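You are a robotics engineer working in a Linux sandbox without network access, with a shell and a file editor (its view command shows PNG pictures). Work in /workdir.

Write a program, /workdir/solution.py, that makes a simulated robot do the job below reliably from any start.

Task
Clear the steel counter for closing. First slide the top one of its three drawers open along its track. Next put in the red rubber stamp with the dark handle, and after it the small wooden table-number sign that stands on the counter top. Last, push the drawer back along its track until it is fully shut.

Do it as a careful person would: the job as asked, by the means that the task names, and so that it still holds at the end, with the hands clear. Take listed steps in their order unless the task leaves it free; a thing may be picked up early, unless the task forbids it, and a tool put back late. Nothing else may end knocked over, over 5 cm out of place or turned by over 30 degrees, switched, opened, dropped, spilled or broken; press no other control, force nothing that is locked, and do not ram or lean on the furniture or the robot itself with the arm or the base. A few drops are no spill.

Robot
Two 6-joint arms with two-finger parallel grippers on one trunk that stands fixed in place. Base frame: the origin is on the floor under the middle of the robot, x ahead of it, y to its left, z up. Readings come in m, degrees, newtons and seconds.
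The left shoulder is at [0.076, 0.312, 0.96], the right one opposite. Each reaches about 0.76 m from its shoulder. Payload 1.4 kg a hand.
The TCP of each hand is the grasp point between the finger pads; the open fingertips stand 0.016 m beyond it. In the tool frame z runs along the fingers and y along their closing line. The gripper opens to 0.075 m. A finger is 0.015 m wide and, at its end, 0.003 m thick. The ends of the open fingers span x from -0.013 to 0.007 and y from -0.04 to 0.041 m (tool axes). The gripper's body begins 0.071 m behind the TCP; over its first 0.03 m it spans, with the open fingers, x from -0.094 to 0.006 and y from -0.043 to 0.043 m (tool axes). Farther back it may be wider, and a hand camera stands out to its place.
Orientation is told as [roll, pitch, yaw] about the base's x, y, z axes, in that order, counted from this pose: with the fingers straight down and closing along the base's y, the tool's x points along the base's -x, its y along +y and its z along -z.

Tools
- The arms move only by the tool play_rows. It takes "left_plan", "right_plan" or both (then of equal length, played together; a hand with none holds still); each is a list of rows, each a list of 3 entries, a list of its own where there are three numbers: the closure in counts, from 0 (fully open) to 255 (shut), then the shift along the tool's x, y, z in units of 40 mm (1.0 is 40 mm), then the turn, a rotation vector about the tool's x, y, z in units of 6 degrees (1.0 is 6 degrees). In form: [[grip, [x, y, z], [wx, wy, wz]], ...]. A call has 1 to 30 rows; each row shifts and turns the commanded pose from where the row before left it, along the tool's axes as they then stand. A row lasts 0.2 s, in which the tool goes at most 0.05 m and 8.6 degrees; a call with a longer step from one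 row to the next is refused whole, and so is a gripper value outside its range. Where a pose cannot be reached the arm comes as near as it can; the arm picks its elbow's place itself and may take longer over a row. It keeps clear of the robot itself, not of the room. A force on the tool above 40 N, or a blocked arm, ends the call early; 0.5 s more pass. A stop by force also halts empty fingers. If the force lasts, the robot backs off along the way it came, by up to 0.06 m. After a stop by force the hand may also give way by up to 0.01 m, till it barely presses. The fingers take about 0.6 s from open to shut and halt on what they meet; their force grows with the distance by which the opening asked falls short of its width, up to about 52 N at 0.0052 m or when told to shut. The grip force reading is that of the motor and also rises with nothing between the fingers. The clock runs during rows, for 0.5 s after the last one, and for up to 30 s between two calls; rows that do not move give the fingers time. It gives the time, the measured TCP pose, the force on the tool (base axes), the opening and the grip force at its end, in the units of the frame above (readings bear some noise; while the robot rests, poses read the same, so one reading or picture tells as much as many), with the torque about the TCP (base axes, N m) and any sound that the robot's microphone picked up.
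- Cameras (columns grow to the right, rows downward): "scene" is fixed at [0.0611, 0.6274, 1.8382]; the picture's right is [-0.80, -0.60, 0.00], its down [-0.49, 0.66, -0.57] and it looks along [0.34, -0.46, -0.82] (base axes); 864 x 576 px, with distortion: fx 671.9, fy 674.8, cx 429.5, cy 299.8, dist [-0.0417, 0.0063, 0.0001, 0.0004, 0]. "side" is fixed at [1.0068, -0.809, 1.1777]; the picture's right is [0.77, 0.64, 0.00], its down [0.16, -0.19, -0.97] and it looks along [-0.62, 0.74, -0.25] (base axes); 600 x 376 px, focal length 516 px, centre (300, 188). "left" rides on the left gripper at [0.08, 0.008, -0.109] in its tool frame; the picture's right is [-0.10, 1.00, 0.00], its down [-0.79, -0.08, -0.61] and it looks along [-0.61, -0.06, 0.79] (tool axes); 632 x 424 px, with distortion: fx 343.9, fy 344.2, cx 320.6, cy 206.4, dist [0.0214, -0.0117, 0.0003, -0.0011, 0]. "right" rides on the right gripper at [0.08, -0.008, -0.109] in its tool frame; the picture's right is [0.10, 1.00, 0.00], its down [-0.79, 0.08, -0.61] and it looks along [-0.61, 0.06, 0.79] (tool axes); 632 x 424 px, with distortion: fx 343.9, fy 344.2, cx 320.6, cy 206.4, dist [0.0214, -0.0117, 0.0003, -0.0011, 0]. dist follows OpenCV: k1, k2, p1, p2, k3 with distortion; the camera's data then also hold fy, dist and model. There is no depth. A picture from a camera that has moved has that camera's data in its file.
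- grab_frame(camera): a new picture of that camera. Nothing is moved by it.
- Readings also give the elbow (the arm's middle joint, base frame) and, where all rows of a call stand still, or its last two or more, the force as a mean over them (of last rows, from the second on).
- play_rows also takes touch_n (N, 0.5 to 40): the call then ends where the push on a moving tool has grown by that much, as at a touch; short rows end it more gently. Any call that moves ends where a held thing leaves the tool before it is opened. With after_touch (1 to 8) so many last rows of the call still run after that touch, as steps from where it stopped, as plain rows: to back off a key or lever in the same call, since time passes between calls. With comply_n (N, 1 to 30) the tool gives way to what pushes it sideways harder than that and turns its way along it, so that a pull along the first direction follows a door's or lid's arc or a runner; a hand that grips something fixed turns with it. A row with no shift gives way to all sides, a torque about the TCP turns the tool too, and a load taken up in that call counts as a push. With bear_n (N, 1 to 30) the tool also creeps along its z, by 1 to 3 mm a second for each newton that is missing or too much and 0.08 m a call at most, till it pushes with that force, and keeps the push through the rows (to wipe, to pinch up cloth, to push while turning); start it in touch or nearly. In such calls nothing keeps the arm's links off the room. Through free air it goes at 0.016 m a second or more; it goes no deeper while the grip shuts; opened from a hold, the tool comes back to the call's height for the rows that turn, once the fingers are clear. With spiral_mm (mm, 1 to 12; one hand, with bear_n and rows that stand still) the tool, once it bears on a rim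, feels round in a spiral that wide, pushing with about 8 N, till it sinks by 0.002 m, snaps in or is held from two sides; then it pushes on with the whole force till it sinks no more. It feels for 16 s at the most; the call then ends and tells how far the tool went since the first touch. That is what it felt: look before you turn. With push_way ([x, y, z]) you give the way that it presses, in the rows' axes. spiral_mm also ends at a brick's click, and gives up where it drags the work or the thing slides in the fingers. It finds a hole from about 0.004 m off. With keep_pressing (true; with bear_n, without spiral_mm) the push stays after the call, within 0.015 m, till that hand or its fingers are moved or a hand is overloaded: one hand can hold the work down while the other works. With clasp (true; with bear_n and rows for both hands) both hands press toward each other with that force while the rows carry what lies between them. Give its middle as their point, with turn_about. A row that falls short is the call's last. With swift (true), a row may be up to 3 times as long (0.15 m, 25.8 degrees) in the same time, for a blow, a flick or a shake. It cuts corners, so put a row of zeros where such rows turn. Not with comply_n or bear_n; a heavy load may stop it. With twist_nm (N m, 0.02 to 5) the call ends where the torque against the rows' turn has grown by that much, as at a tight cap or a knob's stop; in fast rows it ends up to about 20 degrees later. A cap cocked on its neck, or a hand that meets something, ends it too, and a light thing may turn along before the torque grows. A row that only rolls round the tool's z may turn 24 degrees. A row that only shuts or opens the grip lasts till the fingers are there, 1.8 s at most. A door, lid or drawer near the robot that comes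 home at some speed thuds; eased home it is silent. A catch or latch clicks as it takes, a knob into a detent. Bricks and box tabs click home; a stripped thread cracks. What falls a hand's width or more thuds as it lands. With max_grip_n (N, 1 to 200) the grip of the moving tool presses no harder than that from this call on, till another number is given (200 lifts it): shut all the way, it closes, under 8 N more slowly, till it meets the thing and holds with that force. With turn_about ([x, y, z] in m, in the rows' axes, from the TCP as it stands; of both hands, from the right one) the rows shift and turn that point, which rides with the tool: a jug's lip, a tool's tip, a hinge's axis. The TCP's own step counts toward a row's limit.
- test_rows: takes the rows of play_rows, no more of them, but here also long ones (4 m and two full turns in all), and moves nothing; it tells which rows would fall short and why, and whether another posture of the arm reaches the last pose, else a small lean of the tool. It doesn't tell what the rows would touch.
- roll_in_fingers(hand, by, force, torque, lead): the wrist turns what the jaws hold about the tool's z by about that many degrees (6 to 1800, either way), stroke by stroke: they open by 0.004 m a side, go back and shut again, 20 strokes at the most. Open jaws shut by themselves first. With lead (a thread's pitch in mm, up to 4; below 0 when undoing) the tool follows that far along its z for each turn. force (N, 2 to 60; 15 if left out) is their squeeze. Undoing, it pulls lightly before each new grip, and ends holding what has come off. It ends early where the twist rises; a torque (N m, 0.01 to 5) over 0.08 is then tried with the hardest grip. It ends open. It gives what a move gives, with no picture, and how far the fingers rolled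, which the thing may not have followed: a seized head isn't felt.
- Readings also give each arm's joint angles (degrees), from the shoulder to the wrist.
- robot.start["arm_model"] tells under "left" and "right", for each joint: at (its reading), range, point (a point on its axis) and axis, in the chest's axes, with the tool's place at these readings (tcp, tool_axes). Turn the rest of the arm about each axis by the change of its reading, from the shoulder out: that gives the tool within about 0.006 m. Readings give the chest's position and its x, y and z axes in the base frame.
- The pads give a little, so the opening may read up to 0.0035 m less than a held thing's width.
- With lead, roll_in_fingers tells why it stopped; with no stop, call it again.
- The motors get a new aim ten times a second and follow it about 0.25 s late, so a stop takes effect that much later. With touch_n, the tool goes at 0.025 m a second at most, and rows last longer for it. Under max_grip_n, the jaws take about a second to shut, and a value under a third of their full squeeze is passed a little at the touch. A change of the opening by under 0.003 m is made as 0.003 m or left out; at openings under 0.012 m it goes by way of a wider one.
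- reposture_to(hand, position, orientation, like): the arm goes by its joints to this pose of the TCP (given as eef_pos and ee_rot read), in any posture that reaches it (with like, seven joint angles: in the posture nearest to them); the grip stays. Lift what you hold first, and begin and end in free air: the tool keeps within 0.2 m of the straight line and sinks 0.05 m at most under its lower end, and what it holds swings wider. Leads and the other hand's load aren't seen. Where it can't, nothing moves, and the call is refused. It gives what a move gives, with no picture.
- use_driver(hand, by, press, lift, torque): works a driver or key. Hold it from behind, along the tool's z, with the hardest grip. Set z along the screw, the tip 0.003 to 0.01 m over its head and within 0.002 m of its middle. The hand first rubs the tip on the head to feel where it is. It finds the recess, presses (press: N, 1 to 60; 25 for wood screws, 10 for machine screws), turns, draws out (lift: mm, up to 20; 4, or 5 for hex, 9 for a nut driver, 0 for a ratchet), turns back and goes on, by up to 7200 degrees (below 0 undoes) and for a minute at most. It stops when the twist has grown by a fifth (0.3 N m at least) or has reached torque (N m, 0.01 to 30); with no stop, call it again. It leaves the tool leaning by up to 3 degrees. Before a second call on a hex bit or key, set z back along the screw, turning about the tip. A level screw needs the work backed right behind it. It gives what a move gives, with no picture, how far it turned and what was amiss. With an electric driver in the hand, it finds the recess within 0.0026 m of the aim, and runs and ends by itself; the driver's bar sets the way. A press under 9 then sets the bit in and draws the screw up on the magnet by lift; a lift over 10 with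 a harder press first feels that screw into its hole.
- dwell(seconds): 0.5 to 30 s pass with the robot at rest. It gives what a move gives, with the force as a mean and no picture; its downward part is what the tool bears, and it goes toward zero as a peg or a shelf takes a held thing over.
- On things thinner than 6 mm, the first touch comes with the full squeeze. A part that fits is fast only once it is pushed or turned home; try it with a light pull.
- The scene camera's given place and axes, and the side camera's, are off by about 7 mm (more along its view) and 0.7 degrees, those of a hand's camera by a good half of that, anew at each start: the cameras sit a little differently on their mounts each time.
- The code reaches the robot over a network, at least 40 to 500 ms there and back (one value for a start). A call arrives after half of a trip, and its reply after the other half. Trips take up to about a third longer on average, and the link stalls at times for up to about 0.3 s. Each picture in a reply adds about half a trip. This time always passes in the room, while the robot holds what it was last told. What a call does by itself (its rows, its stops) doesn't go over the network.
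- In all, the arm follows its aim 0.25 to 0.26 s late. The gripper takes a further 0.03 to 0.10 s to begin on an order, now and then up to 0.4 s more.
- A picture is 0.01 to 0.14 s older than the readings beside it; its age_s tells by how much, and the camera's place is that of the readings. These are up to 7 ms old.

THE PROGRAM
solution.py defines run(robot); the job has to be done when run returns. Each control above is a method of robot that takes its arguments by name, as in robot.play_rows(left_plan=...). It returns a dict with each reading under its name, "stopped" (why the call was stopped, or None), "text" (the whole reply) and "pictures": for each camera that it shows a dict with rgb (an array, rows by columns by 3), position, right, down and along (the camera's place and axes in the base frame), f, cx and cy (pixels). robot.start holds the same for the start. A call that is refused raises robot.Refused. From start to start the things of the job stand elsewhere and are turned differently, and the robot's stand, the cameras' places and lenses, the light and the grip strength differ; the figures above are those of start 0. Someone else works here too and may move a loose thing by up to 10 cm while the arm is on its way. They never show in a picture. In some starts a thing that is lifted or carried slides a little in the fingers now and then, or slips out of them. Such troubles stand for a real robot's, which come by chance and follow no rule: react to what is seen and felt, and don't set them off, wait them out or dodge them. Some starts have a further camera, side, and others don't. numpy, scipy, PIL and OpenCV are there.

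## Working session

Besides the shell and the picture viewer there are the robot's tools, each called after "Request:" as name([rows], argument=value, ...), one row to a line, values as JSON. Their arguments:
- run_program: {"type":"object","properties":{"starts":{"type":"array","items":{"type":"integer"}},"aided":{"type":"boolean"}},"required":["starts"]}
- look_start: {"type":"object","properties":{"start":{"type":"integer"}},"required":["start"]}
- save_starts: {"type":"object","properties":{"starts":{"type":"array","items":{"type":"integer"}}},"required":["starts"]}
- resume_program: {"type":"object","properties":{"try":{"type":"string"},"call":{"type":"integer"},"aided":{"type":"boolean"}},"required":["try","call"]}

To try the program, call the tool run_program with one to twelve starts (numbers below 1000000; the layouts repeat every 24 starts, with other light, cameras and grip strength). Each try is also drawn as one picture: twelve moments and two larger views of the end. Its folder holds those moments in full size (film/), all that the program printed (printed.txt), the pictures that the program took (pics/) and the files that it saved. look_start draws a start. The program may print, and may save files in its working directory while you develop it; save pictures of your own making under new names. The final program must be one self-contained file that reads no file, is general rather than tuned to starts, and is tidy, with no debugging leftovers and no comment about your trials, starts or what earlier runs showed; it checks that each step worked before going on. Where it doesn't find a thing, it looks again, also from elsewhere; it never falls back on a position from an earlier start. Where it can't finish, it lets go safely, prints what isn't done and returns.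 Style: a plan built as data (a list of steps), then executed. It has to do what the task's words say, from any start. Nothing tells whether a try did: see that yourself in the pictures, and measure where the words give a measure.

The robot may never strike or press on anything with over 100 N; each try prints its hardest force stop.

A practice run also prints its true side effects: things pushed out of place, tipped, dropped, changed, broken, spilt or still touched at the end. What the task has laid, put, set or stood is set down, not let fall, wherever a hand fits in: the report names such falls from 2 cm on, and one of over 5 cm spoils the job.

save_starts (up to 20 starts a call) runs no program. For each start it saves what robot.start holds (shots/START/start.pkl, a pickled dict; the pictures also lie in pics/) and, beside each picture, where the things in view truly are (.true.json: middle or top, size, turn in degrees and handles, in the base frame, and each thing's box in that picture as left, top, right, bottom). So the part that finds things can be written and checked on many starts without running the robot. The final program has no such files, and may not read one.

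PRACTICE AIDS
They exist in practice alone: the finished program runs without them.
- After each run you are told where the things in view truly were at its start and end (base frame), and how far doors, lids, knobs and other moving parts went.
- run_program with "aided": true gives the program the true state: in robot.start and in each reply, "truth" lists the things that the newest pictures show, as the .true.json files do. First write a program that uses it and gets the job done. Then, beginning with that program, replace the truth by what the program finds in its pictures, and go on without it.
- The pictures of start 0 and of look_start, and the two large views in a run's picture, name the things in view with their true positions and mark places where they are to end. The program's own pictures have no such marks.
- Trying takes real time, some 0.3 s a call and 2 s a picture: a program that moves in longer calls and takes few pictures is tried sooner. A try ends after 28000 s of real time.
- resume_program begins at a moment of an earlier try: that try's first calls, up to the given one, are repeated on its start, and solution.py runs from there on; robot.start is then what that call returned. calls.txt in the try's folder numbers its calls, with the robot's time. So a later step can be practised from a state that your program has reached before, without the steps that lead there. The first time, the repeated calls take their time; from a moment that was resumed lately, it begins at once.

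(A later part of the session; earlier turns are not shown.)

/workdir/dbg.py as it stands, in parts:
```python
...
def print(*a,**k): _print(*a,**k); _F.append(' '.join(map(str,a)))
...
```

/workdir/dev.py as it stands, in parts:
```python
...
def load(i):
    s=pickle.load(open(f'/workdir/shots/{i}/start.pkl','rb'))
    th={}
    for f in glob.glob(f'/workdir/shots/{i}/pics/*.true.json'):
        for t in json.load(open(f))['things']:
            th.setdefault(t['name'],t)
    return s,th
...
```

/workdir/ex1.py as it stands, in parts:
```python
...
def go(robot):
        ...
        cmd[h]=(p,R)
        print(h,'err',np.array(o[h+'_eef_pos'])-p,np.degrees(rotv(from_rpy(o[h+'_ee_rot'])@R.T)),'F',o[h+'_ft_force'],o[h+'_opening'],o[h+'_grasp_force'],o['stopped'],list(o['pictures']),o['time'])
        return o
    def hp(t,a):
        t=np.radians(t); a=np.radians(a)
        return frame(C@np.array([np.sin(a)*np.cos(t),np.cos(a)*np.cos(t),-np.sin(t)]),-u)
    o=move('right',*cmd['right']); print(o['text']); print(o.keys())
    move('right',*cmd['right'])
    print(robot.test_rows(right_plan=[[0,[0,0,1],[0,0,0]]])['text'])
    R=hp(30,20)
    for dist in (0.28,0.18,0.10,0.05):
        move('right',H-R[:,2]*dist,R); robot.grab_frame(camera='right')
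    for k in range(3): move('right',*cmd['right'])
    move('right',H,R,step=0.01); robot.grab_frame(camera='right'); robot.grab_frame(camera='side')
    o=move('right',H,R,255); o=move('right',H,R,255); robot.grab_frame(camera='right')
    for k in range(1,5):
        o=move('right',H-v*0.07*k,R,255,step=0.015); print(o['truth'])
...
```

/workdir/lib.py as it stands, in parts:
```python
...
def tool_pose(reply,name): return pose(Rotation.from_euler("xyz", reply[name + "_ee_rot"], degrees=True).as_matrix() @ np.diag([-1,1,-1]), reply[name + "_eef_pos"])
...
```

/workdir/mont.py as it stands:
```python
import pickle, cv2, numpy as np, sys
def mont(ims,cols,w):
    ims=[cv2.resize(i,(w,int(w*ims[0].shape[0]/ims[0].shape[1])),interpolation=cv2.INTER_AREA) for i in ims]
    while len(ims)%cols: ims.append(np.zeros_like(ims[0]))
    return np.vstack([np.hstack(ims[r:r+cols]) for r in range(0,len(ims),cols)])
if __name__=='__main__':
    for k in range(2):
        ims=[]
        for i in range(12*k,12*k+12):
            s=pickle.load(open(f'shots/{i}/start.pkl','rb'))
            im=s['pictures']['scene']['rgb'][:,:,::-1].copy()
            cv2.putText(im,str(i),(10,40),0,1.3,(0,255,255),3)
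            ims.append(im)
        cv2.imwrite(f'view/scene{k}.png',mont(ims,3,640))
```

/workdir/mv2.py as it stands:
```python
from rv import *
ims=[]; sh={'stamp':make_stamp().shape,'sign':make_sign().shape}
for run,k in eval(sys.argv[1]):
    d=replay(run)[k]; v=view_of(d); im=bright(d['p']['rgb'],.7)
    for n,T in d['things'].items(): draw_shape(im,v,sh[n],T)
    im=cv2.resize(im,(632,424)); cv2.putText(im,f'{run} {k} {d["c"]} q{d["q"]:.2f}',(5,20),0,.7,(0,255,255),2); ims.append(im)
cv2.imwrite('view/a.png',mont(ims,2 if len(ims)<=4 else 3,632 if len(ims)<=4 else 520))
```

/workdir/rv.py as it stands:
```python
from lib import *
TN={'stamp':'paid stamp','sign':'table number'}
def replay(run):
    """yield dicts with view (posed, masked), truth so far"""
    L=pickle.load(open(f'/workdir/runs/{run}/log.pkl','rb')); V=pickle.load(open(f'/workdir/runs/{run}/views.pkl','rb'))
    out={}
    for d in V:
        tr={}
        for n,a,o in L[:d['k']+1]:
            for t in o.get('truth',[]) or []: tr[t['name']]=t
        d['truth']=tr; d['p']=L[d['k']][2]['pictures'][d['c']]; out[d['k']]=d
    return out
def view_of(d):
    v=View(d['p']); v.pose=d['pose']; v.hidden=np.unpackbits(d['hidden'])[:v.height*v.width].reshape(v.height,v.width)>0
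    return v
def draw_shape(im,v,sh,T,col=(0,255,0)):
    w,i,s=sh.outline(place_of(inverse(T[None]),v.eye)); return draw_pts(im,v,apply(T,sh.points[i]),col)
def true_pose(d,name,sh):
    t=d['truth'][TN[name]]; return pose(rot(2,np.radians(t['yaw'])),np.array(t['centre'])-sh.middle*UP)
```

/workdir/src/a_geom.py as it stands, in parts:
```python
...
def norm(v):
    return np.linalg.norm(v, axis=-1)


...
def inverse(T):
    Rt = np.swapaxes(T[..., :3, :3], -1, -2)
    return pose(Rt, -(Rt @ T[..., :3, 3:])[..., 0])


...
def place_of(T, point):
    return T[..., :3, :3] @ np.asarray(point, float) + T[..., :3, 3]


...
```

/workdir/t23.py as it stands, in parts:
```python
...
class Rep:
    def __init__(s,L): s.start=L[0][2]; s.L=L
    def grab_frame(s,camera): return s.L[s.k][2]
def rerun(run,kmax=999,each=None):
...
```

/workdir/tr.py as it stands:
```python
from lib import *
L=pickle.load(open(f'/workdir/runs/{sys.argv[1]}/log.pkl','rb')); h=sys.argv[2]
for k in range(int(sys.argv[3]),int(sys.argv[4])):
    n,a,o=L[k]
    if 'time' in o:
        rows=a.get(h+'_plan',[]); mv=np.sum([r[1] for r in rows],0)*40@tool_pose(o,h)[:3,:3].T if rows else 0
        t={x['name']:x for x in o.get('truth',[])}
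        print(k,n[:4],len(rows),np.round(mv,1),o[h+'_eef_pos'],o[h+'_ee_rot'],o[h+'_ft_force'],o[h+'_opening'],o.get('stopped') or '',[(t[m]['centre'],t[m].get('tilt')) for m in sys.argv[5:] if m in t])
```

Request:
run_program(starts=[3,5,7,9,15,17,18,19], aided=true)

```text
start 3: the program ran to its end; ended at 272 s after 122 calls; force stops 0; side effects: none; picture: runs/009_start3/film.png
truly, at the start (base frame, m): top counter drawer middle [0.551, 0.343, 0.744], slid to 0.0 (shut 0.0, open 0.46); paid stamp middle [0.539, 0.281, 0.916], turned 153.0 degrees; table number middle [0.43, 0.236, 0.921], turned 154.0 degrees; dish cloth middle [0.422, 0.697, 0.897], its own corners [[0.524, 0.687, 0.891], [0.406, 0.666, 0.881], [0.311, 0.737, 0.881], [0.523, 0.757, 0.881]], 34% lying open; dish cloth middle [0.6, 0.611, 0.898], its own corners [[0.645, 0.714, 0.881], [0.601, 0.642, 0.881], [0.609, 0.571, 0.881], [0.69, 0.599, 0.881]], 27% lying open; middle counter drawer middle [0.551, 0.337, 0.544], slid to 0.0 (shut 0.0, open 0.46)
truly, at the end (base frame, m): top counter drawer middle [0.551, 0.343, 0.744], slid to 0.0 (shut 0.0, open 0.46); paid stamp middle [0.433, 0.308, 0.749], turned 127.0 degrees; table number middle [0.437, 0.413, 0.754], turned 172.0 degrees; dish cloth middle [0.422, 0.697, 0.897], its own corners [[0.524, 0.687, 0.891], [0.406, 0.666, 0.881], [0.311, 0.737, 0.881], [0.523, 0.757, 0.881]], 34% lying open
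truly, parts that move: top counter drawer slides from 0 (shut) to 460 (open) mm: 0 at the start, 0 to 392.4 on the way, 0 at the end; middle counter drawer slides from 0 (shut) to 460 (open) mm: 0 at the start, 0 to 0 on the way, 0 at the end; calculator clear key slides from 0 (shut) to 2 (open) mm: -0 at the start, -0 to -0 on the way, -0 at the end; calculator one key slides from 0 (shut) to 2 (open) mm: -0 at the start, -0 to -0 on the way, -0 at the end; calculator zero key slides from 0 (shut) to 2 (open) mm: -0 at the start, -0 to -0 on the way, -0 at the end; calculator four key slides from 0 (shut) to 2 (open) mm: -0 at the start, -0 to -0 on the way, -0 at the end; calculator two key slides from 0 (shut) to 2 (open) mm: -0 at the start, -0 to -0 on the way, -0 at the end; calculator divide key slides from 0 (shut) to 2 (open) mm: -0 at the start, -0 to -0 on the way, -0 at the end
The stamp and the sign are in the top drawer, and it is shut.

start 5: the program ran to its end; ended at 328 s after 132 calls; force stops 0; side effects: none; picture: runs/009_start5/film.png
truly, at the start (base frame, m): top counter drawer middle [0.601, 0.393, 0.744], slid to 0.0 (shut 0.0, open 0.46); paid stamp middle [0.557, 0.276, 0.916], turned 178.0 degrees; table number middle [0.452, 0.351, 0.921], turned 94.0 degrees; dish cloth middle [0.472, 0.747, 0.897], its own corners [[0.574, 0.737, 0.891], [0.456, 0.716, 0.881], [0.361, 0.787, 0.881], [0.573, 0.807, 0.881]], 34% lying open; dish cloth middle [0.65, 0.661, 0.898], its own corners [[0.695, 0.764, 0.881], [0.651, 0.692, 0.881], [0.659, 0.621, 0.881], [0.74, 0.649, 0.881]], 27% lying open
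truly, at the end (base frame, m): top counter drawer middle [0.601, 0.393, 0.744], slid to 0.0 (shut 0.0, open 0.46); paid stamp middle [0.554, 0.364, 0.749], turned 111.0 degrees; table number middle [0.444, 0.472, 0.754], turned 88.0 degrees; dish cloth middle [0.472, 0.747, 0.897], its own corners [[0.574, 0.737, 0.891], [0.456, 0.716, 0.881], [0.361, 0.787, 0.881], [0.573, 0.807, 0.881]], 34% lying open
truly, parts that move: top counter drawer slides from 0 (shut) to 460 (open) mm: 0 at the start, 0 to 395.4 on the way, 0 at the end; middle counter drawer slides from 0 (shut) to 460 (open) mm: 0 at the start, 0 to 0 on the way, 0 at the end; calculator clear key slides from 0 (shut) to 2 (open) mm: -0 at the start, -0 to -0 on the way, -0 at the end; calculator zero key slides from 0 (shut) to 2 (open) mm: -0 at the start, -0 to -0 on the way, -0 at the end; calculator two key slides from 0 (shut) to 2 (open) mm: -0 at the start, -0 to -0 on the way, -0 at the end; calculator divide key slides from 0 (shut) to 2 (open) mm: -0 at the start, -0 to -0 on the way, -0 at the end
put the sign into the drawer: the sign has moved
The stamp and the sign are in the top drawer, and it is shut.

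start 7: the program ran to its end; ended at 315 s after 127 calls; force stops 0; side effects: none; picture: runs/009_start7/film.png
truly, at the start (base frame, m): top counter drawer middle [0.601, 0.393, 0.744], slid to 0.0 (shut 0.0, open 0.46); paid stamp middle [0.486, 0.19, 0.916], turned 73.0 degrees; table number middle [0.482, 0.295, 0.921], turned -70.0 degrees; dish cloth middle [0.472, 0.747, 0.897], its own corners [[0.574, 0.737, 0.891], [0.456, 0.716, 0.881], [0.361, 0.787, 0.881], [0.573, 0.807, 0.881]], 34% lying open; dish cloth middle [0.65, 0.661, 0.898], its own corners [[0.695, 0.764, 0.881], [0.651, 0.692, 0.881], [0.659, 0.621, 0.881], [0.74, 0.649, 0.881]], 27% lying open
truly, at the end (base frame, m): top counter drawer middle [0.601, 0.393, 0.744], slid to 0.0 (shut 0.0, open 0.46); paid stamp middle [0.623, 0.468, 0.749], turned 101.0 degrees; table number middle [0.49, 0.387, 0.754], turned -102.0 degrees; dish cloth middle [0.472, 0.747, 0.897], its own corners [[0.574, 0.737, 0.891], [0.456, 0.716, 0.881], [0.361, 0.787, 0.881], [0.573, 0.807, 0.881]], 34% lying open
truly, parts that move: top counter drawer slides from 0 (shut) to 460 (open) mm: 0 at the start, 0 to 390 on the way, 0 at the end; middle counter drawer slides from 0 (shut) to 460 (open) mm: 0 at the start, 0 to 0 on the way, 0 at the end
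The stamp and the sign are in the top drawer, and it is shut.

start 9: the program ran to its end; ended at 296 s after 118 calls; force stops 0; side effects: number was dropped, not set down; table number was let fall 18 cm into its place; picture: runs/009_start9/film.png
truly, at the start (base frame, m): top counter drawer middle [0.551, 0.343, 0.744], slid to 0.0 (shut 0.0, open 0.46); paid stamp middle [0.493, 0.16, 0.916], turned 125.0 degrees; table number middle [0.405, 0.138, 0.921], turned -140.0 degrees; dish cloth middle [0.422, 0.697, 0.897], its own corners [[0.524, 0.687, 0.891], [0.406, 0.666, 0.881], [0.311, 0.737, 0.881], [0.523, 0.757, 0.881]], 34% lying open; dish cloth middle [0.6, 0.611, 0.898], its own corners [[0.645, 0.714, 0.881], [0.601, 0.642, 0.881], [0.609, 0.571, 0.881], [0.69, 0.599, 0.881]], 27% lying open; middle counter drawer middle [0.551, 0.337, 0.544], slid to 0.0 (shut 0.0, open 0.46)
truly, at the end (base frame, m): top counter drawer middle [0.551, 0.343, 0.744], slid to 0.0 (shut 0.0, open 0.46); paid stamp middle [0.39, 0.353, 0.728], turned 144.0 degrees; table number middle [0.455, 0.465, 0.754], turned -109.0 degrees; dish cloth middle [0.422, 0.697, 0.897], its own corners [[0.524, 0.687, 0.891], [0.406, 0.666, 0.881], [0.311, 0.737, 0.881], [0.523, 0.757, 0.881]], 34% lying open
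truly, parts that move: top counter drawer slides from 0 (shut) to 460 (open) mm: 0 at the start, 0 to 391 on the way, 0 at the end; middle counter drawer slides from 0 (shut) to 460 (open) mm: 0 at the start, 0 to 0 on the way, 0 at the end
put the sign into the drawer: the sign has slipped out of the fingers
The stamp and the sign are in the top drawer, and it is shut.

start 15: the program ran to its end; ended at 274 s after 125 calls; force stops 0; side effects: none; picture: runs/009_start15/film.png
truly, at the start (base frame, m): top counter drawer middle [0.551, 0.343, 0.744], slid to 0.0 (shut 0.0, open 0.46); paid stamp middle [0.523, 0.334, 0.916], turned -58.0 degrees; table number middle [0.35, 0.301, 0.921], turned 104.0 degrees; dish cloth middle [0.422, 0.697, 0.897], its own corners [[0.524, 0.687, 0.891], [0.406, 0.666, 0.881], [0.311, 0.737, 0.881], [0.523, 0.757, 0.881]], 34% lying open; dish cloth middle [0.6, 0.611, 0.898], its own corners [[0.645, 0.714, 0.881], [0.601, 0.642, 0.881], [0.609, 0.571, 0.881], [0.69, 0.599, 0.881]], 27% lying open
truly, at the end (base frame, m): top counter drawer middle [0.551, 0.343, 0.744], slid to 0.0 (shut 0.0, open 0.46); paid stamp middle [0.495, 0.308, 0.749], turned -165.0 degrees; table number middle [0.439, 0.398, 0.754], turned 81.0 degrees; dish cloth middle [0.422, 0.697, 0.897], its own corners [[0.524, 0.687, 0.891], [0.406, 0.666, 0.881], [0.311, 0.737, 0.881], [0.523, 0.757, 0.881]], 34% lying open
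truly, parts that move: top counter drawer slides from 0 (shut) to 460 (open) mm: 0 at the start, 0 to 390.5 on the way, 0 at the end; middle counter drawer slides from 0 (shut) to 460 (open) mm: 0 at the start, 0 to 0 on the way, 0 at the end; calculator clear key slides from 0 (shut) to 2 (open) mm: -0 at the start, -0 to -0 on the way, -0 at the end; calculator one key slides from 0 (shut) to 2 (open) mm: -0 at the start, -0 to -0 on the way, -0 at the end; calculator zero key slides from 0 (shut) to 2 (open) mm: -0 at the start, -0 to -0 on the way, -0 at the end; calculator four key slides from 0 (shut) to 2 (open) mm: -0 at the start, -0 to -0 on the way, -0 at the end; calculator two key slides from 0 (shut) to 2 (open) mm: -0 at the start, -0 to -0 on the way, -0 at the end; calculator seven key slides from 0 (shut) to 2 (open) mm: -0 at the start, -0 to -0 on the way, -0 at the end
put the stamp into the drawer: the left arm stopped on its way: out of reach
The stamp and the sign are in the top drawer, and it is shut.

start 17: the program ran to its end; ended at 304 s after 126 calls; force stops 0; side effects: none; picture: runs/009_start17/film.png
truly, at the start (base frame, m): top counter drawer middle [0.551, 0.343, 0.744], slid to 0.0 (shut 0.0, open 0.46); paid stamp middle [0.451, 0.141, 0.916], turned -161.0 degrees; table number middle [0.463, 0.236, 0.921], turned 101.0 degrees; dish cloth middle [0.422, 0.697, 0.897], its own corners [[0.524, 0.687, 0.891], [0.406, 0.666, 0.881], [0.311, 0.737, 0.881], [0.523, 0.757, 0.881]], 34% lying open; dish cloth middle [0.6, 0.611, 0.898], its own corners [[0.645, 0.714, 0.881], [0.601, 0.642, 0.881], [0.609, 0.571, 0.881], [0.69, 0.599, 0.881]], 27% lying open
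truly, at the end (base frame, m): top counter drawer middle [0.551, 0.343, 0.744], slid to -0.0 (shut 0.0, open 0.46); paid stamp middle [0.506, 0.398, 0.749], turned -135.0 degrees; table number middle [0.413, 0.403, 0.754], turned 85.0 degrees; dish cloth middle [0.422, 0.697, 0.897], its own corners [[0.524, 0.687, 0.891], [0.406, 0.666, 0.881], [0.311, 0.737, 0.881], [0.523, 0.757, 0.881]], 34% lying open
truly, parts that move: top counter drawer slides from 0 (shut) to 460 (open) mm: 0 at the start, 0 to 391.6 on the way, -0 at the end; middle counter drawer slides from 0 (shut) to 460 (open) mm: 0 at the start, 0 to 0 on the way, 0 at the end; calculator zero key slides from 0 (shut) to 2 (open) mm: -0 at the start, -0 to -0 on the way, -0 at the end
draw the hands clear: the right arm stopped on its way: out of reach
The stamp and the sign are in the top drawer, and it is shut.

start 18: the program ran to its end; ended at 270 s after 122 calls; force stops 0; side effects: none; picture: runs/009_start18/film.png
truly, at the start (base frame, m): top counter drawer middle [0.551, 0.443, 0.744], slid to 0.0 (shut 0.0, open 0.46); paid stamp middle [0.529, 0.395, 0.916], turned 84.0 degrees; table number middle [0.396, 0.288, 0.921], turned 68.0 degrees; dish cloth middle [0.422, 0.797, 0.897], its own corners [[0.524, 0.787, 0.891], [0.406, 0.766, 0.881], [0.311, 0.837, 0.881], [0.523, 0.857, 0.881]], 34% lying open; middle counter drawer middle [0.551, 0.437, 0.544], slid to 0.0 (shut 0.0, open 0.46)
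truly, at the end (base frame, m): top counter drawer middle [0.551, 0.443, 0.744], slid to 0.0 (shut 0.0, open 0.46); paid stamp middle [0.549, 0.521, 0.749], turned 86.0 degrees; table number middle [0.446, 0.45, 0.754], turned 6.0 degrees; dish cloth middle [0.422, 0.797, 0.897], its own corners [[0.524, 0.787, 0.891], [0.406, 0.766, 0.881], [0.311, 0.837, 0.881], [0.523, 0.857, 0.881]], 34% lying open
truly, parts that move: top counter drawer slides from 0 (shut) to 460 (open) mm: 0 at the start, 0 to 395.6 on the way, 0 at the end; middle counter drawer slides from 0 (shut) to 460 (open) mm: 0 at the start, 0 to 0 on the way, 0 at the end; calculator clear key slides from 0 (shut) to 2 (open) mm: -0 at the start, -0 to -0 on the way, -0 at the end; calculator one key slides from 0 (shut) to 2 (open) mm: -0 at the start, -0 to -0 on the way, -0 at the end; calculator zero key slides from 0 (shut) to 2 (open) mm: -0 at the start, -0 to -0 on the way, -0 at the end; calculator four key slides from 0 (shut) to 2 (open) mm: -0 at the start, -0 to -0 on the way, -0 at the end; calculator two key slides from 0 (shut) to 2 (open) mm: -0 at the start, -0 to -0 on the way, -0 at the end; calculator divide key slides from 0 (shut) to 2 (open) mm: -0 at the start, -0 to -0 on the way, -0 at the end
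The stamp and the sign are in the top drawer, and it is shut.

start 19: the program ran to its end; ended at 268 s after 125 calls; force stops 0; side effects: none; picture: runs/009_start19/film.png
truly, at the start (base frame, m): top counter drawer middle [0.601, 0.393, 0.744], slid to 0.0 (shut 0.0, open 0.46); paid stamp middle [0.518, 0.205, 0.916], turned -51.0 degrees; table number middle [0.55, 0.363, 0.921], turned -35.0 degrees; dish cloth middle [0.472, 0.747, 0.897], its own corners [[0.574, 0.737, 0.891], [0.456, 0.716, 0.881], [0.361, 0.787, 0.881], [0.573, 0.807, 0.881]], 34% lying open; dish cloth middle [0.65, 0.661, 0.898], its own corners [[0.695, 0.764, 0.881], [0.651, 0.692, 0.881], [0.659, 0.621, 0.881], [0.74, 0.649, 0.881]], 27% lying open
truly, at the end (base frame, m): top counter drawer middle [0.601, 0.393, 0.744], slid to 0.0 (shut 0.0, open 0.46); paid stamp middle [0.563, 0.365, 0.749], turned -110.0 degrees; table number middle [0.493, 0.429, 0.754], turned -3.0 degrees; dish cloth middle [0.472, 0.747, 0.897], its own corners [[0.574, 0.737, 0.891], [0.456, 0.716, 0.881], [0.361, 0.787, 0.881], [0.573, 0.807, 0.881]], 34% lying open
truly, parts that move: top counter drawer slides from 0 (shut) to 460 (open) mm: 0 at the start, 0 to 391.2 on the way, 0 at the end; middle counter drawer slides from 0 (shut) to 460 (open) mm: 0 at the start, 0 to 0 on the way, 0 at the end; calculator zero key slides from 0 (shut) to 2 (open) mm: -0 at the start, -0 to -0 on the way, -0 at the end; calculator four key slides from 0 (shut) to 2 (open) mm: -0 at the start, -0 to -0 on the way, -0 at the end; calculator two key slides from 0 (shut) to 2 (open) mm: -0 at the start, -0 to -0 on the way, -0 at the end; calculator seven key slides from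 0 (shut) to 2 (open) mm: -0 at the start, -0 to -0 on the way, -0 at the end; calculator divide key slides from 0 (shut) to 2 (open) mm: -0 at the start, -0 to -0 on the way, -0 at the end; calculator five key slides from 0 (shut) to 2 (open) mm: -0 at the start, -0 to -0 on the way, -0 at the end
The stamp and the sign are in the top drawer, and it is shut.
```

```bash
cd /workdir && export OMP_NUM_THREADS=1; sed -n 45,110p runs/009_start9/dbg.txt | cut -c1-170
```

```text
[54 143s] look left q 0.32 n 2.2 slid 0.3913 bar err [1.4 2.1 0. ] slid err 0.3
[54 143s] adjust stamp left level 0.713 h0 g 0.39 tilt -22 spot (-131,314) tuck  0
[56 148s] look left q 0.31 n 2.2 slid 0.3914 bar err [1.3 2.1 0. ] slid err 0.4
[56 148s] adjust stamp left level 0.713 h0 g 0.39 tilt -22 spot (-131,314) tuck  0
[58 153s] look left q 0.43 n 1.2 slid 0.3914 bar err [1.2 2.1 0. ] slid err 0.4
[58 153s] adjust stamp left level 0.713 h0 g 0.39 tilt -22 spot (-131,314) tuck  0
[68 168s] let go: lowest 0.7143 lag [ -1.8   1.2 -10.9] force [-0.7, 0.1, 5.0] err [ 6. -2.  0.] yaw 1 tilt 1
[69 170s] grip left 0.05 -> 0.05
[71 172s] look left q 0.40 n 1.3 slid 0.3914 bar err [1.2 2.1 0. ] slid err 0.4
[74 184s] grip left 0.075 -> 0.0751
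[75 184s] look scene q 0.33 n 11.7 slid 0.3914 bar err [1.3 2.1 0. ] slid err 0.4
[75 184s]    sees sign m 0.59 [0.4076 0.1415 0.9197] upright err [ 3.  3. -1.] yaw 1 tilt 0
[75 184s]    sees stamp m 0.50 [0.4251 0.0082 0.7473] upright err [ 2.  2. -2.] yaw -1 tilt 0
[76 184s] look scene q 0.33 n 11.5 slid 0.3914 bar err [1.3 2.1 0. ] slid err 0.4
[76 184s]    sees sign m 0.59 [0.407  0.1401 0.9217] upright err [2. 2. 1.] yaw 1 tilt 0
[76 184s]    sees stamp m 0.51 [0.4249 0.007  0.749 ] upright err [ 2.  1. -0.] yaw 0 tilt 0
[76 184s] plan sign right level 0.713 h0 g 0.86 tilt -33 spot ( -51,289) tuck  0
[78 201s] look right q 0.32 n 1.4 slid 0.3914 bar err [1.2 2.5 0. ] slid err 0.4
[78 201s]    sees sign m 0.55 [0.4064 0.1371 0.9221] upright err [ 1. -1.  1.] yaw 0 tilt 0
[78 201s] adjust sign right level 0.713 h0 g 0.87 tilt -33 spot ( -51,290) tuck  0
[80 209s] grip right 0.0485 -> 0.0488
[81 209s] look right q 0.30 n 2.0 slid 0.3914 bar err [1.1 2.8 0. ] slid err 0.4
[81 209s]    sees sign m 0.62 [0.4082 0.1384 0.9238] upright err [3. 0. 3.] yaw -1 tilt 0
[81 209s] adjust sign right level 0.713 h0 g 0.86 tilt -33 spot ( -49,288) tuck  0
[83 214s] reach miss [-0.1 -0.9 -0.4]
[84 214s] look right q 0.27 n 2.1 slid 0.3914 bar err [1.1 2.9 0. ] slid err 0.4
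[84 214s]    sees sign m 0.63 [0.4078 0.137  0.9253] upright err [ 3. -1.  4.] yaw -1 tilt 0
[84 214s] adjust sign right level 0.713 h0 g 0.86 tilt -33 spot ( -49,288) tuck  0
[88 222s] reach miss [0.6 1.2 7.6]
[89 224s] grip right 0 -> 0.0133
[89 224s]    held sign open 0.0133 point [-8.7  0.  -5.4] lean 0.0 err [ 5. -1.  3.] yaw -1 tilt 1
[91 226s] look right q 0.29 n 2.5 slid 0.3914 bar err [1.  2.9 0. ] slid err 0.4
[91 226s] adjust sign right level 0.713 h0 g 1.00 tilt -34 spot ( -52,286) tuck  0
[92 230s]   !! stopped in row 7 (right hand): the held thing left the tool; the commanded pose is now the measured one | None | []
put the sign into the drawer: the sign has slipped out of the fingers
[94 238s] grip right 0.075 -> 0.0751
[95 238s] look scene q 0.33 n 11.5 slid 0.3914 bar err [1.  2.9 0. ] slid err 0.4
[95 238s]    sees stamp m 0.39 [ 0.3915 -0.0336  0.7274] LYING err [ 2.  5. -1.] yaw -4 tilt 89
[96 238s] look side q 0.37 n 6.8 slid 0.3914 bar err [1.2 3.  0. ] slid err 0.4
[96 238s]    sees sign m 0.62 [0.4485 0.0813 0.7525] upright err [-7.  7. -2.] yaw -7 tilt 0
[96 238s]    sees stamp m 0.55 [ 0.3862 -0.035   0.728 ] LYING err [-4.  4.  0.] yaw -2 tilt 89
[96 238s] bar grip left -1.06
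[96 238s] bar grip right 0.98
[98 254s] grip right 0.042 -> 0.0419
[99 254s] look right q 0.30 n 2.9 slid 0.3914 bar err [1.3 2.9 0. ] slid err 0.4
[105 264s] reach miss [-1.4  0.  -1.3]
[106 265s] grip right 0 -> 0.0106
[108 273s] slide to 0.0300: slid 0.0402 lag [-0.5 10.2 -0.4] force [-1.8 -4.6  1.7] 0.0443
[109 276s]   !! None | click | []
[109 276s] slide to 0.0000: slid 0.0000 lag [ 0.1  6.1 -0.7] force [-6.1 -4.3  2.8] -0.0
[110 278s] slide to -0.0050: slid 0.0000 lag [ 0.2 10.7  0. ] force [-9.1 -8.7  3.5] -0.0
[112 280s] grip right 0.0419 -> 0.0416
[114 282s] look right q 0.27 n 4.4 slid -0.0010 bar err [0.9 4.3 0. ] slid err -1.0
[116 287s] grip right 0.075 -> 0.0745
[117 287s] look right q 0.33 n 5.3 slid -0.0006 bar err [0.8 4.  0. ] slid err -0.6
The stamp and the sign are in the top drawer, and it is shut.
[118 296s] cpu 63
```

View /workdir/runs/009_start9/film.png

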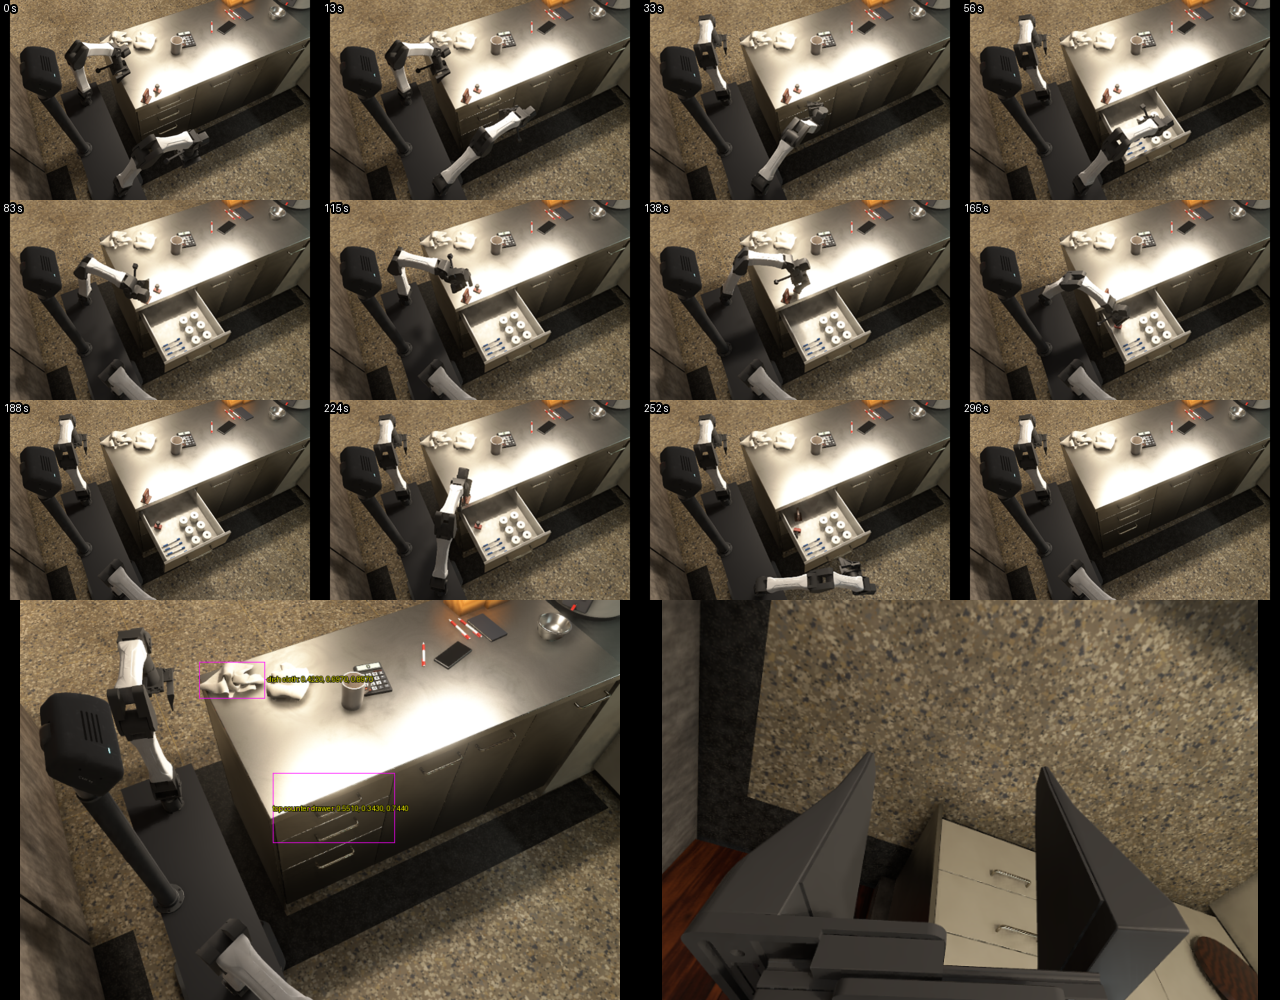

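```bash
cd /workdir && export OMP_NUM_THREADS=1; python tr.py 009_start9 right 84 95 'table number'; python - <<'E'
from lib import *
L=pickle.load(open('runs/009_start9/log.pkl','rb'))
for k in (89,90,92): print(k,{a:b for a,b in L[k][1].items() if 'plan' not in a}, L[k][2]['right_grasp_force'], L[k][2]['text'][:300].replace('\n',' | '))
print(np.array([np.r_[r[0],r[1],r[2]] for r in L[92][1]['right_plan']]).round(2))
E
python mv2.py "[('009_start9',84),('009_start9',91),('009_start9',95),('009_start9',96)]"
```

```text
85 play 6 [ 17.2  18.  -40.3] [0.3974, 0.1462, 0.9461] [1.5, -35.4, 47.7] [-7.5, -10.4, -3.7] 0.0488  [([0.405, 0.138, 0.921], 0)]
86 play 2 [2.  0.9 4.8] [0.4001, 0.1489, 0.9496] [1.5, -36.2, 47.6] [-3.6, -4.9, -1.3] 0.0488  [([0.405, 0.138, 0.921], 0)]
87 play 2 [-0.6 -1.8  1.3] [0.4003, 0.1489, 0.9499] [1.5, -36.2, 47.6] [0.4, 0.5, 0.2] 0.0488  [([0.405, 0.138, 0.921], 0)]
88 play 2 [-0.8 -1.8  1. ] [0.3989, 0.1459, 0.9431] [1.3, -35.3, 48.1] [3.9, 6.7, 0.9] 0.0488  [([0.405, 0.138, 0.921], 0)]
89 play 1 [-0.  0.  0.] [0.3985, 0.1455, 0.9431] [1.2, -35.2, 48.3] [1.2, 3.7, -0.5] 0.0133  [([0.403, 0.138, 0.922], 1)]
90 play 6 [-0.1  0.2 40. ] [0.3987, 0.1447, 0.9908] [1.4, -36.1, 48.3] [-5.5, -6.5, -3.7] 0.013  [([0.406, 0.141, 0.927], 1)]
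92 play 12 [  97.3 -153.7   -3.6] [0.4517, 0.0601, 1.0088] [-1.4, -33.6, 58.8] [-0.6, -0.8, 0.3] 0.0 stopped in row 7 (right hand): the held thing left the tool; the commanded pose is now the measured one [([0.455, 0.074, 0.754], 0)]
93 play 28 [-788.2  128.   167. ] [0.1414, -0.5177, 1.041] [0.3, -2.3, -69.2] [2.5, -3.0, 0.9] 0.0  [([0.455, 0.074, 0.754], 0)]
94 play 1 [0. 0. 0.] [0.141, -0.5174, 1.0409] [0.1, -2.2, -69.6] [0.0, -0.7, 0.9] 0.0751  [([0.455, 0.074, 0.754], 0)]
89 {'max_grip_n': 30} 28.9 time: 224.0 | left_eef_pos: [0.1391, 0.5165, 1.041] | left_ee_rot: [0.2, -2.2, 70.0] | left_ft_force: [0.8, 0.6, 1.1] | left_mean force: [0.94, 1.16, 0.87] | left_wrist_torque: [0.01, 0.05, 0.1] | left_opening: 0.0751 | left_grasp_force: 0.1 | left_joint angles: [-69.8, 0.0, 0.0, 90.3, 87.5, 90.2, 0.2] | left_elbow: 
90 {} 26.7 time: 226.0 | left_eef_pos: [0.139, 0.5165, 1.041] | left_ee_rot: [0.2, -2.2, 70.0] | left_ft_force: [0.5, 1.0, 0.4] | left_wrist_torque: [-0.01, 0.06, 0.04] | left_opening: 0.0751 | left_grasp_force: 0.1 | left_joint angles: [-69.8, 0.0, 0.0, 90.3, 87.5, 90.2, 0.2] | left_elbow: [0.0669, 0.319, 1.2239] | right_eef_p
92 {} 0.0 time: 229.7 | left_eef_pos: [0.1391, 0.5165, 1.0409] | left_ee_rot: [0.3, -2.2, 69.9] | left_ft_force: [-0.4, 0.2, 0.1] | left_wrist_torque: [0.03, -0.03, 0.01] | left_opening: 0.0751 | left_grasp_force: 0.2 | left_joint angles: [-69.7, 0.0, 0.0, 90.3, 87.5, 90.3, 0.2] | left_elbow: [0.0669, 0.319, 1.2239] | right_ee
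[[255.     0.01  -0.15  -0.11  -0.     0.02  -0.11]
 [255.     0.01  -0.32  -0.19  -0.04   0.05  -0.19]
 [255.     0.02  -0.41  -0.24  -0.06   0.06  -0.23]
 [255.     0.04  -0.4   -0.25  -0.07   0.06  -0.23]
 [255.     0.06  -0.39  -0.26  -0.07   0.04  -0.23]
 [255.     0.16  -0.41  -0.03  -0.16   0.05  -0.3 ]
 [255.     0.22  -0.42   0.07  -0.21   0.03  -0.33]
 [255.     0.25  -0.41   0.05  -0.21  -0.    -0.33]
 [255.     0.27  -0.39   0.03  -0.21  -0.03  -0.32]
 [255.     0.3   -0.37   0.01  -0.21  -0.07  -0.32]
 [255.     0.26  -0.28  -0.01  -0.16  -0.08  -0.26]
 [255.     0.13  -0.14  -0.01  -0.08  -0.05  -0.13]]
```

View /workdir/view/a.png

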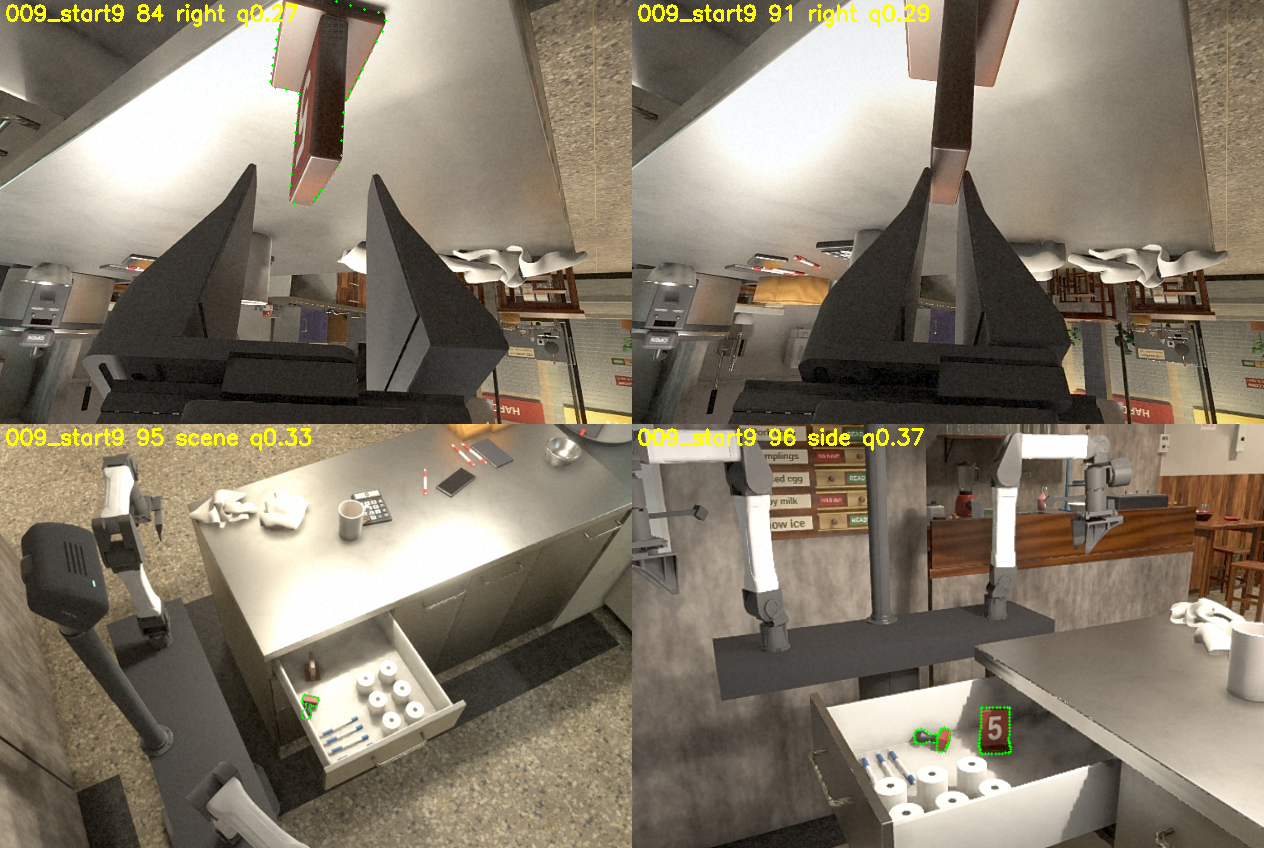

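```bash
cd /workdir && export OMP_NUM_THREADS=1; cat > t26.py <<'E'
from rv import *
import glob,os
for run in sorted(os.listdir('runs')):
    if not os.path.exists(f'runs/{run}/views.pkl') or run<'005': continue
    L=pickle.load(open(f'runs/{run}/log.pkl','rb'))
    hold=None; out=''
    for k,(n,a,o) in enumerate(L):
        if 'time' in o: last=o
        tr={t['name']:t for t in o.get('truth',[]) or []}
        if a.get('max_grip_n')==30:
            h='left' if 'left_plan' in a else 'right'; T=tool_pose(o,h)
            c=[(norm(np.array(tr[m]['centre'])-T[:3,3]),m) for m in TN.values() if m in tr]
            if not c: out+='\n   (no truth)'; hold=None; continue
            m=min(c)[1]; hold=(h,m,place_of(inverse(T),tr[m]['centre'])); out+='\n   %s %s w%.1f:'%(h[0],m[:5],o[h+'_opening']*1e3)
        elif hold:
            h,m,p0=hold
            if h+'_plan' in a and a[h+'_plan'][0][0]<255: hold=None; continue
            if m in tr and n=='grab_frame':
                d=place_of(inverse(tool_pose(last,h)),tr[m]['centre'])-p0; out+=' %d:%.0f/t%d'%(k,norm(d)*1e3,tr[m].get('tilt',0))
    print(run,out.replace('\n  ',' ||'))
E
python t26.py
```

```text
006_start0  || l paid  w28.1: 76:0/t2 78:12/t2 81:14/t4 || l table w13.3: 106:1/t0 108:8/t1 110:7/t1
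007_start1  || l paid  w27.9: 45:0/t2 47:3/t6 52:3/t2 || l table w13.4: 95:0/t0 97:3/t2 100:5/t2
007_start10  || l paid  w28.0: 47:2/t1 49:7/t1 52:8/t1 || l table w13.5: 75:0/t1 77:8/t1 81:8/t2
007_start11  || l paid  w27.9: 47:1/t4 49:2/t3 52:3/t2 || l table w13.5: 79:1/t2 81:3/t2 84:4/t2
007_start12  || l paid  w28.1: 45:1/t0 47:3/t1 50:2/t1 || l table w59.5: 78:1/t1 80:4/t4 83:4/t6
007_start14  || r paid  w27.7: 44:2/t3 46:3/t1 49:6/t3 || l table w13.4: 77:1/t0 79:5/t1 83:4/t2
007_start16  || r paid  w28.1: 47:1/t1 49:2/t2 53:3/t12 || r table w13.7: 78:0/t1 80:3/t1 83:3/t2 91:3/t3 94:3/t3
007_start2  || l paid  w28.5: 50:1/t2 52:10/t2 55:12/t2 || l table w59.3: 82:2/t1 84:9/t2 88:9/t3
008_start13  || l paid  w28.0: 60:1/t3 62:9/t3 66:9/t3 || l table w13.4: 95:1/t2 97:13/t3 100:13/t0
008_start3  || l paid  w28.2: 46:1/t1 48:5/t1 51:5/t1 || l table w13.6: 77:1/t1 79:4/t2 81:2/t0
008_start4  || l paid  w28.1: 60:0/t10 62:4/t3 65:2/t1
008_start40  || r paid  w28.1: 52:0/t2 55:3/t3 60:4/t5 63:3/t2 66:4/t4 || r table w13.5: 105:1/t1 107:1/t2 110:2/t1
008_start5  || l paid  w28.6: 56:1/t2 58:5/t2 61:5/t2
008_start6  || l paid  w28.1: 46:1/t1 48:7/t1 51:6/t1 || r table w13.5: 82:1/t1 84:3/t0 86:2/t1
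008_start7  || r paid  w28.2: 47:1/t3 49:5/t4 52:3/t1 || l table w60.2: 87:1/t12 89:4/t14 91:5/t13 99:3/t14 103:5/t15 106:3/t12 116:3/t13 120:5/t15 123:4/t13 130:2/t13 134:5/t15 137:4/t13 149:3/t13 153:4/t15 155:3/t13 162:3/t13 166:4/t15 171:2/t14 182:4/t14
008_start8  || l paid  w27.9: 46:1/t4 48:5/t4 53:5/t1 || l table w13.5: 82:1/t1 84:3/t1 86:3/t1
008_start9  || l paid  w28.3: 47:1/t2 49:7/t2 52:4/t1 || l table w13.3: 82:2/t1 84:2/t2 87:2/t1
009_start15  || l paid  w48.1: 47:1/t1 49:13/t5 53:16/t3 || l table w59.5: 83:1/t1 86:10/t4 88:9/t2
009_start17  || r paid  w27.7: 53:1/t0 55:6/t4 58:6/t2 || l table w59.4: 83:1/t1 85:10/t7 89:9/t6
009_start18  || l paid  w28.1: 51:1/t1 53:14/t0 55:12/t2 || l table w13.4: 79:1/t2 81:7/t4 85:8/t2
009_start19  || l paid  w28.1: 49:1/t3 51:6/t1 54:6/t1 || l table w13.3: 83:1/t1 85:10/t2 88:11/t3
009_start3  || l paid  w28.2: 55:1/t1 57:4/t2 61:4/t1 || l table w13.6: 86:1/t1 88:5/t0 90:4/t1
009_start5  || l paid  w27.9: 54:1/t3 56:5/t2 59:5/t2 || l table w59.4: 94:0/t0 96:7/t7 99:8/t9
009_start7  || l paid  w28.5: 50:1/t1 52:4/t3 54:5/t3 || l table w59.5: 86:1/t1 88:6/t2 90:8/t2
009_start9  || l paid  w28.1: 54:1/t1 56:4/t0 58:3/t1 || r table w13.3: 91:43/t1
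```

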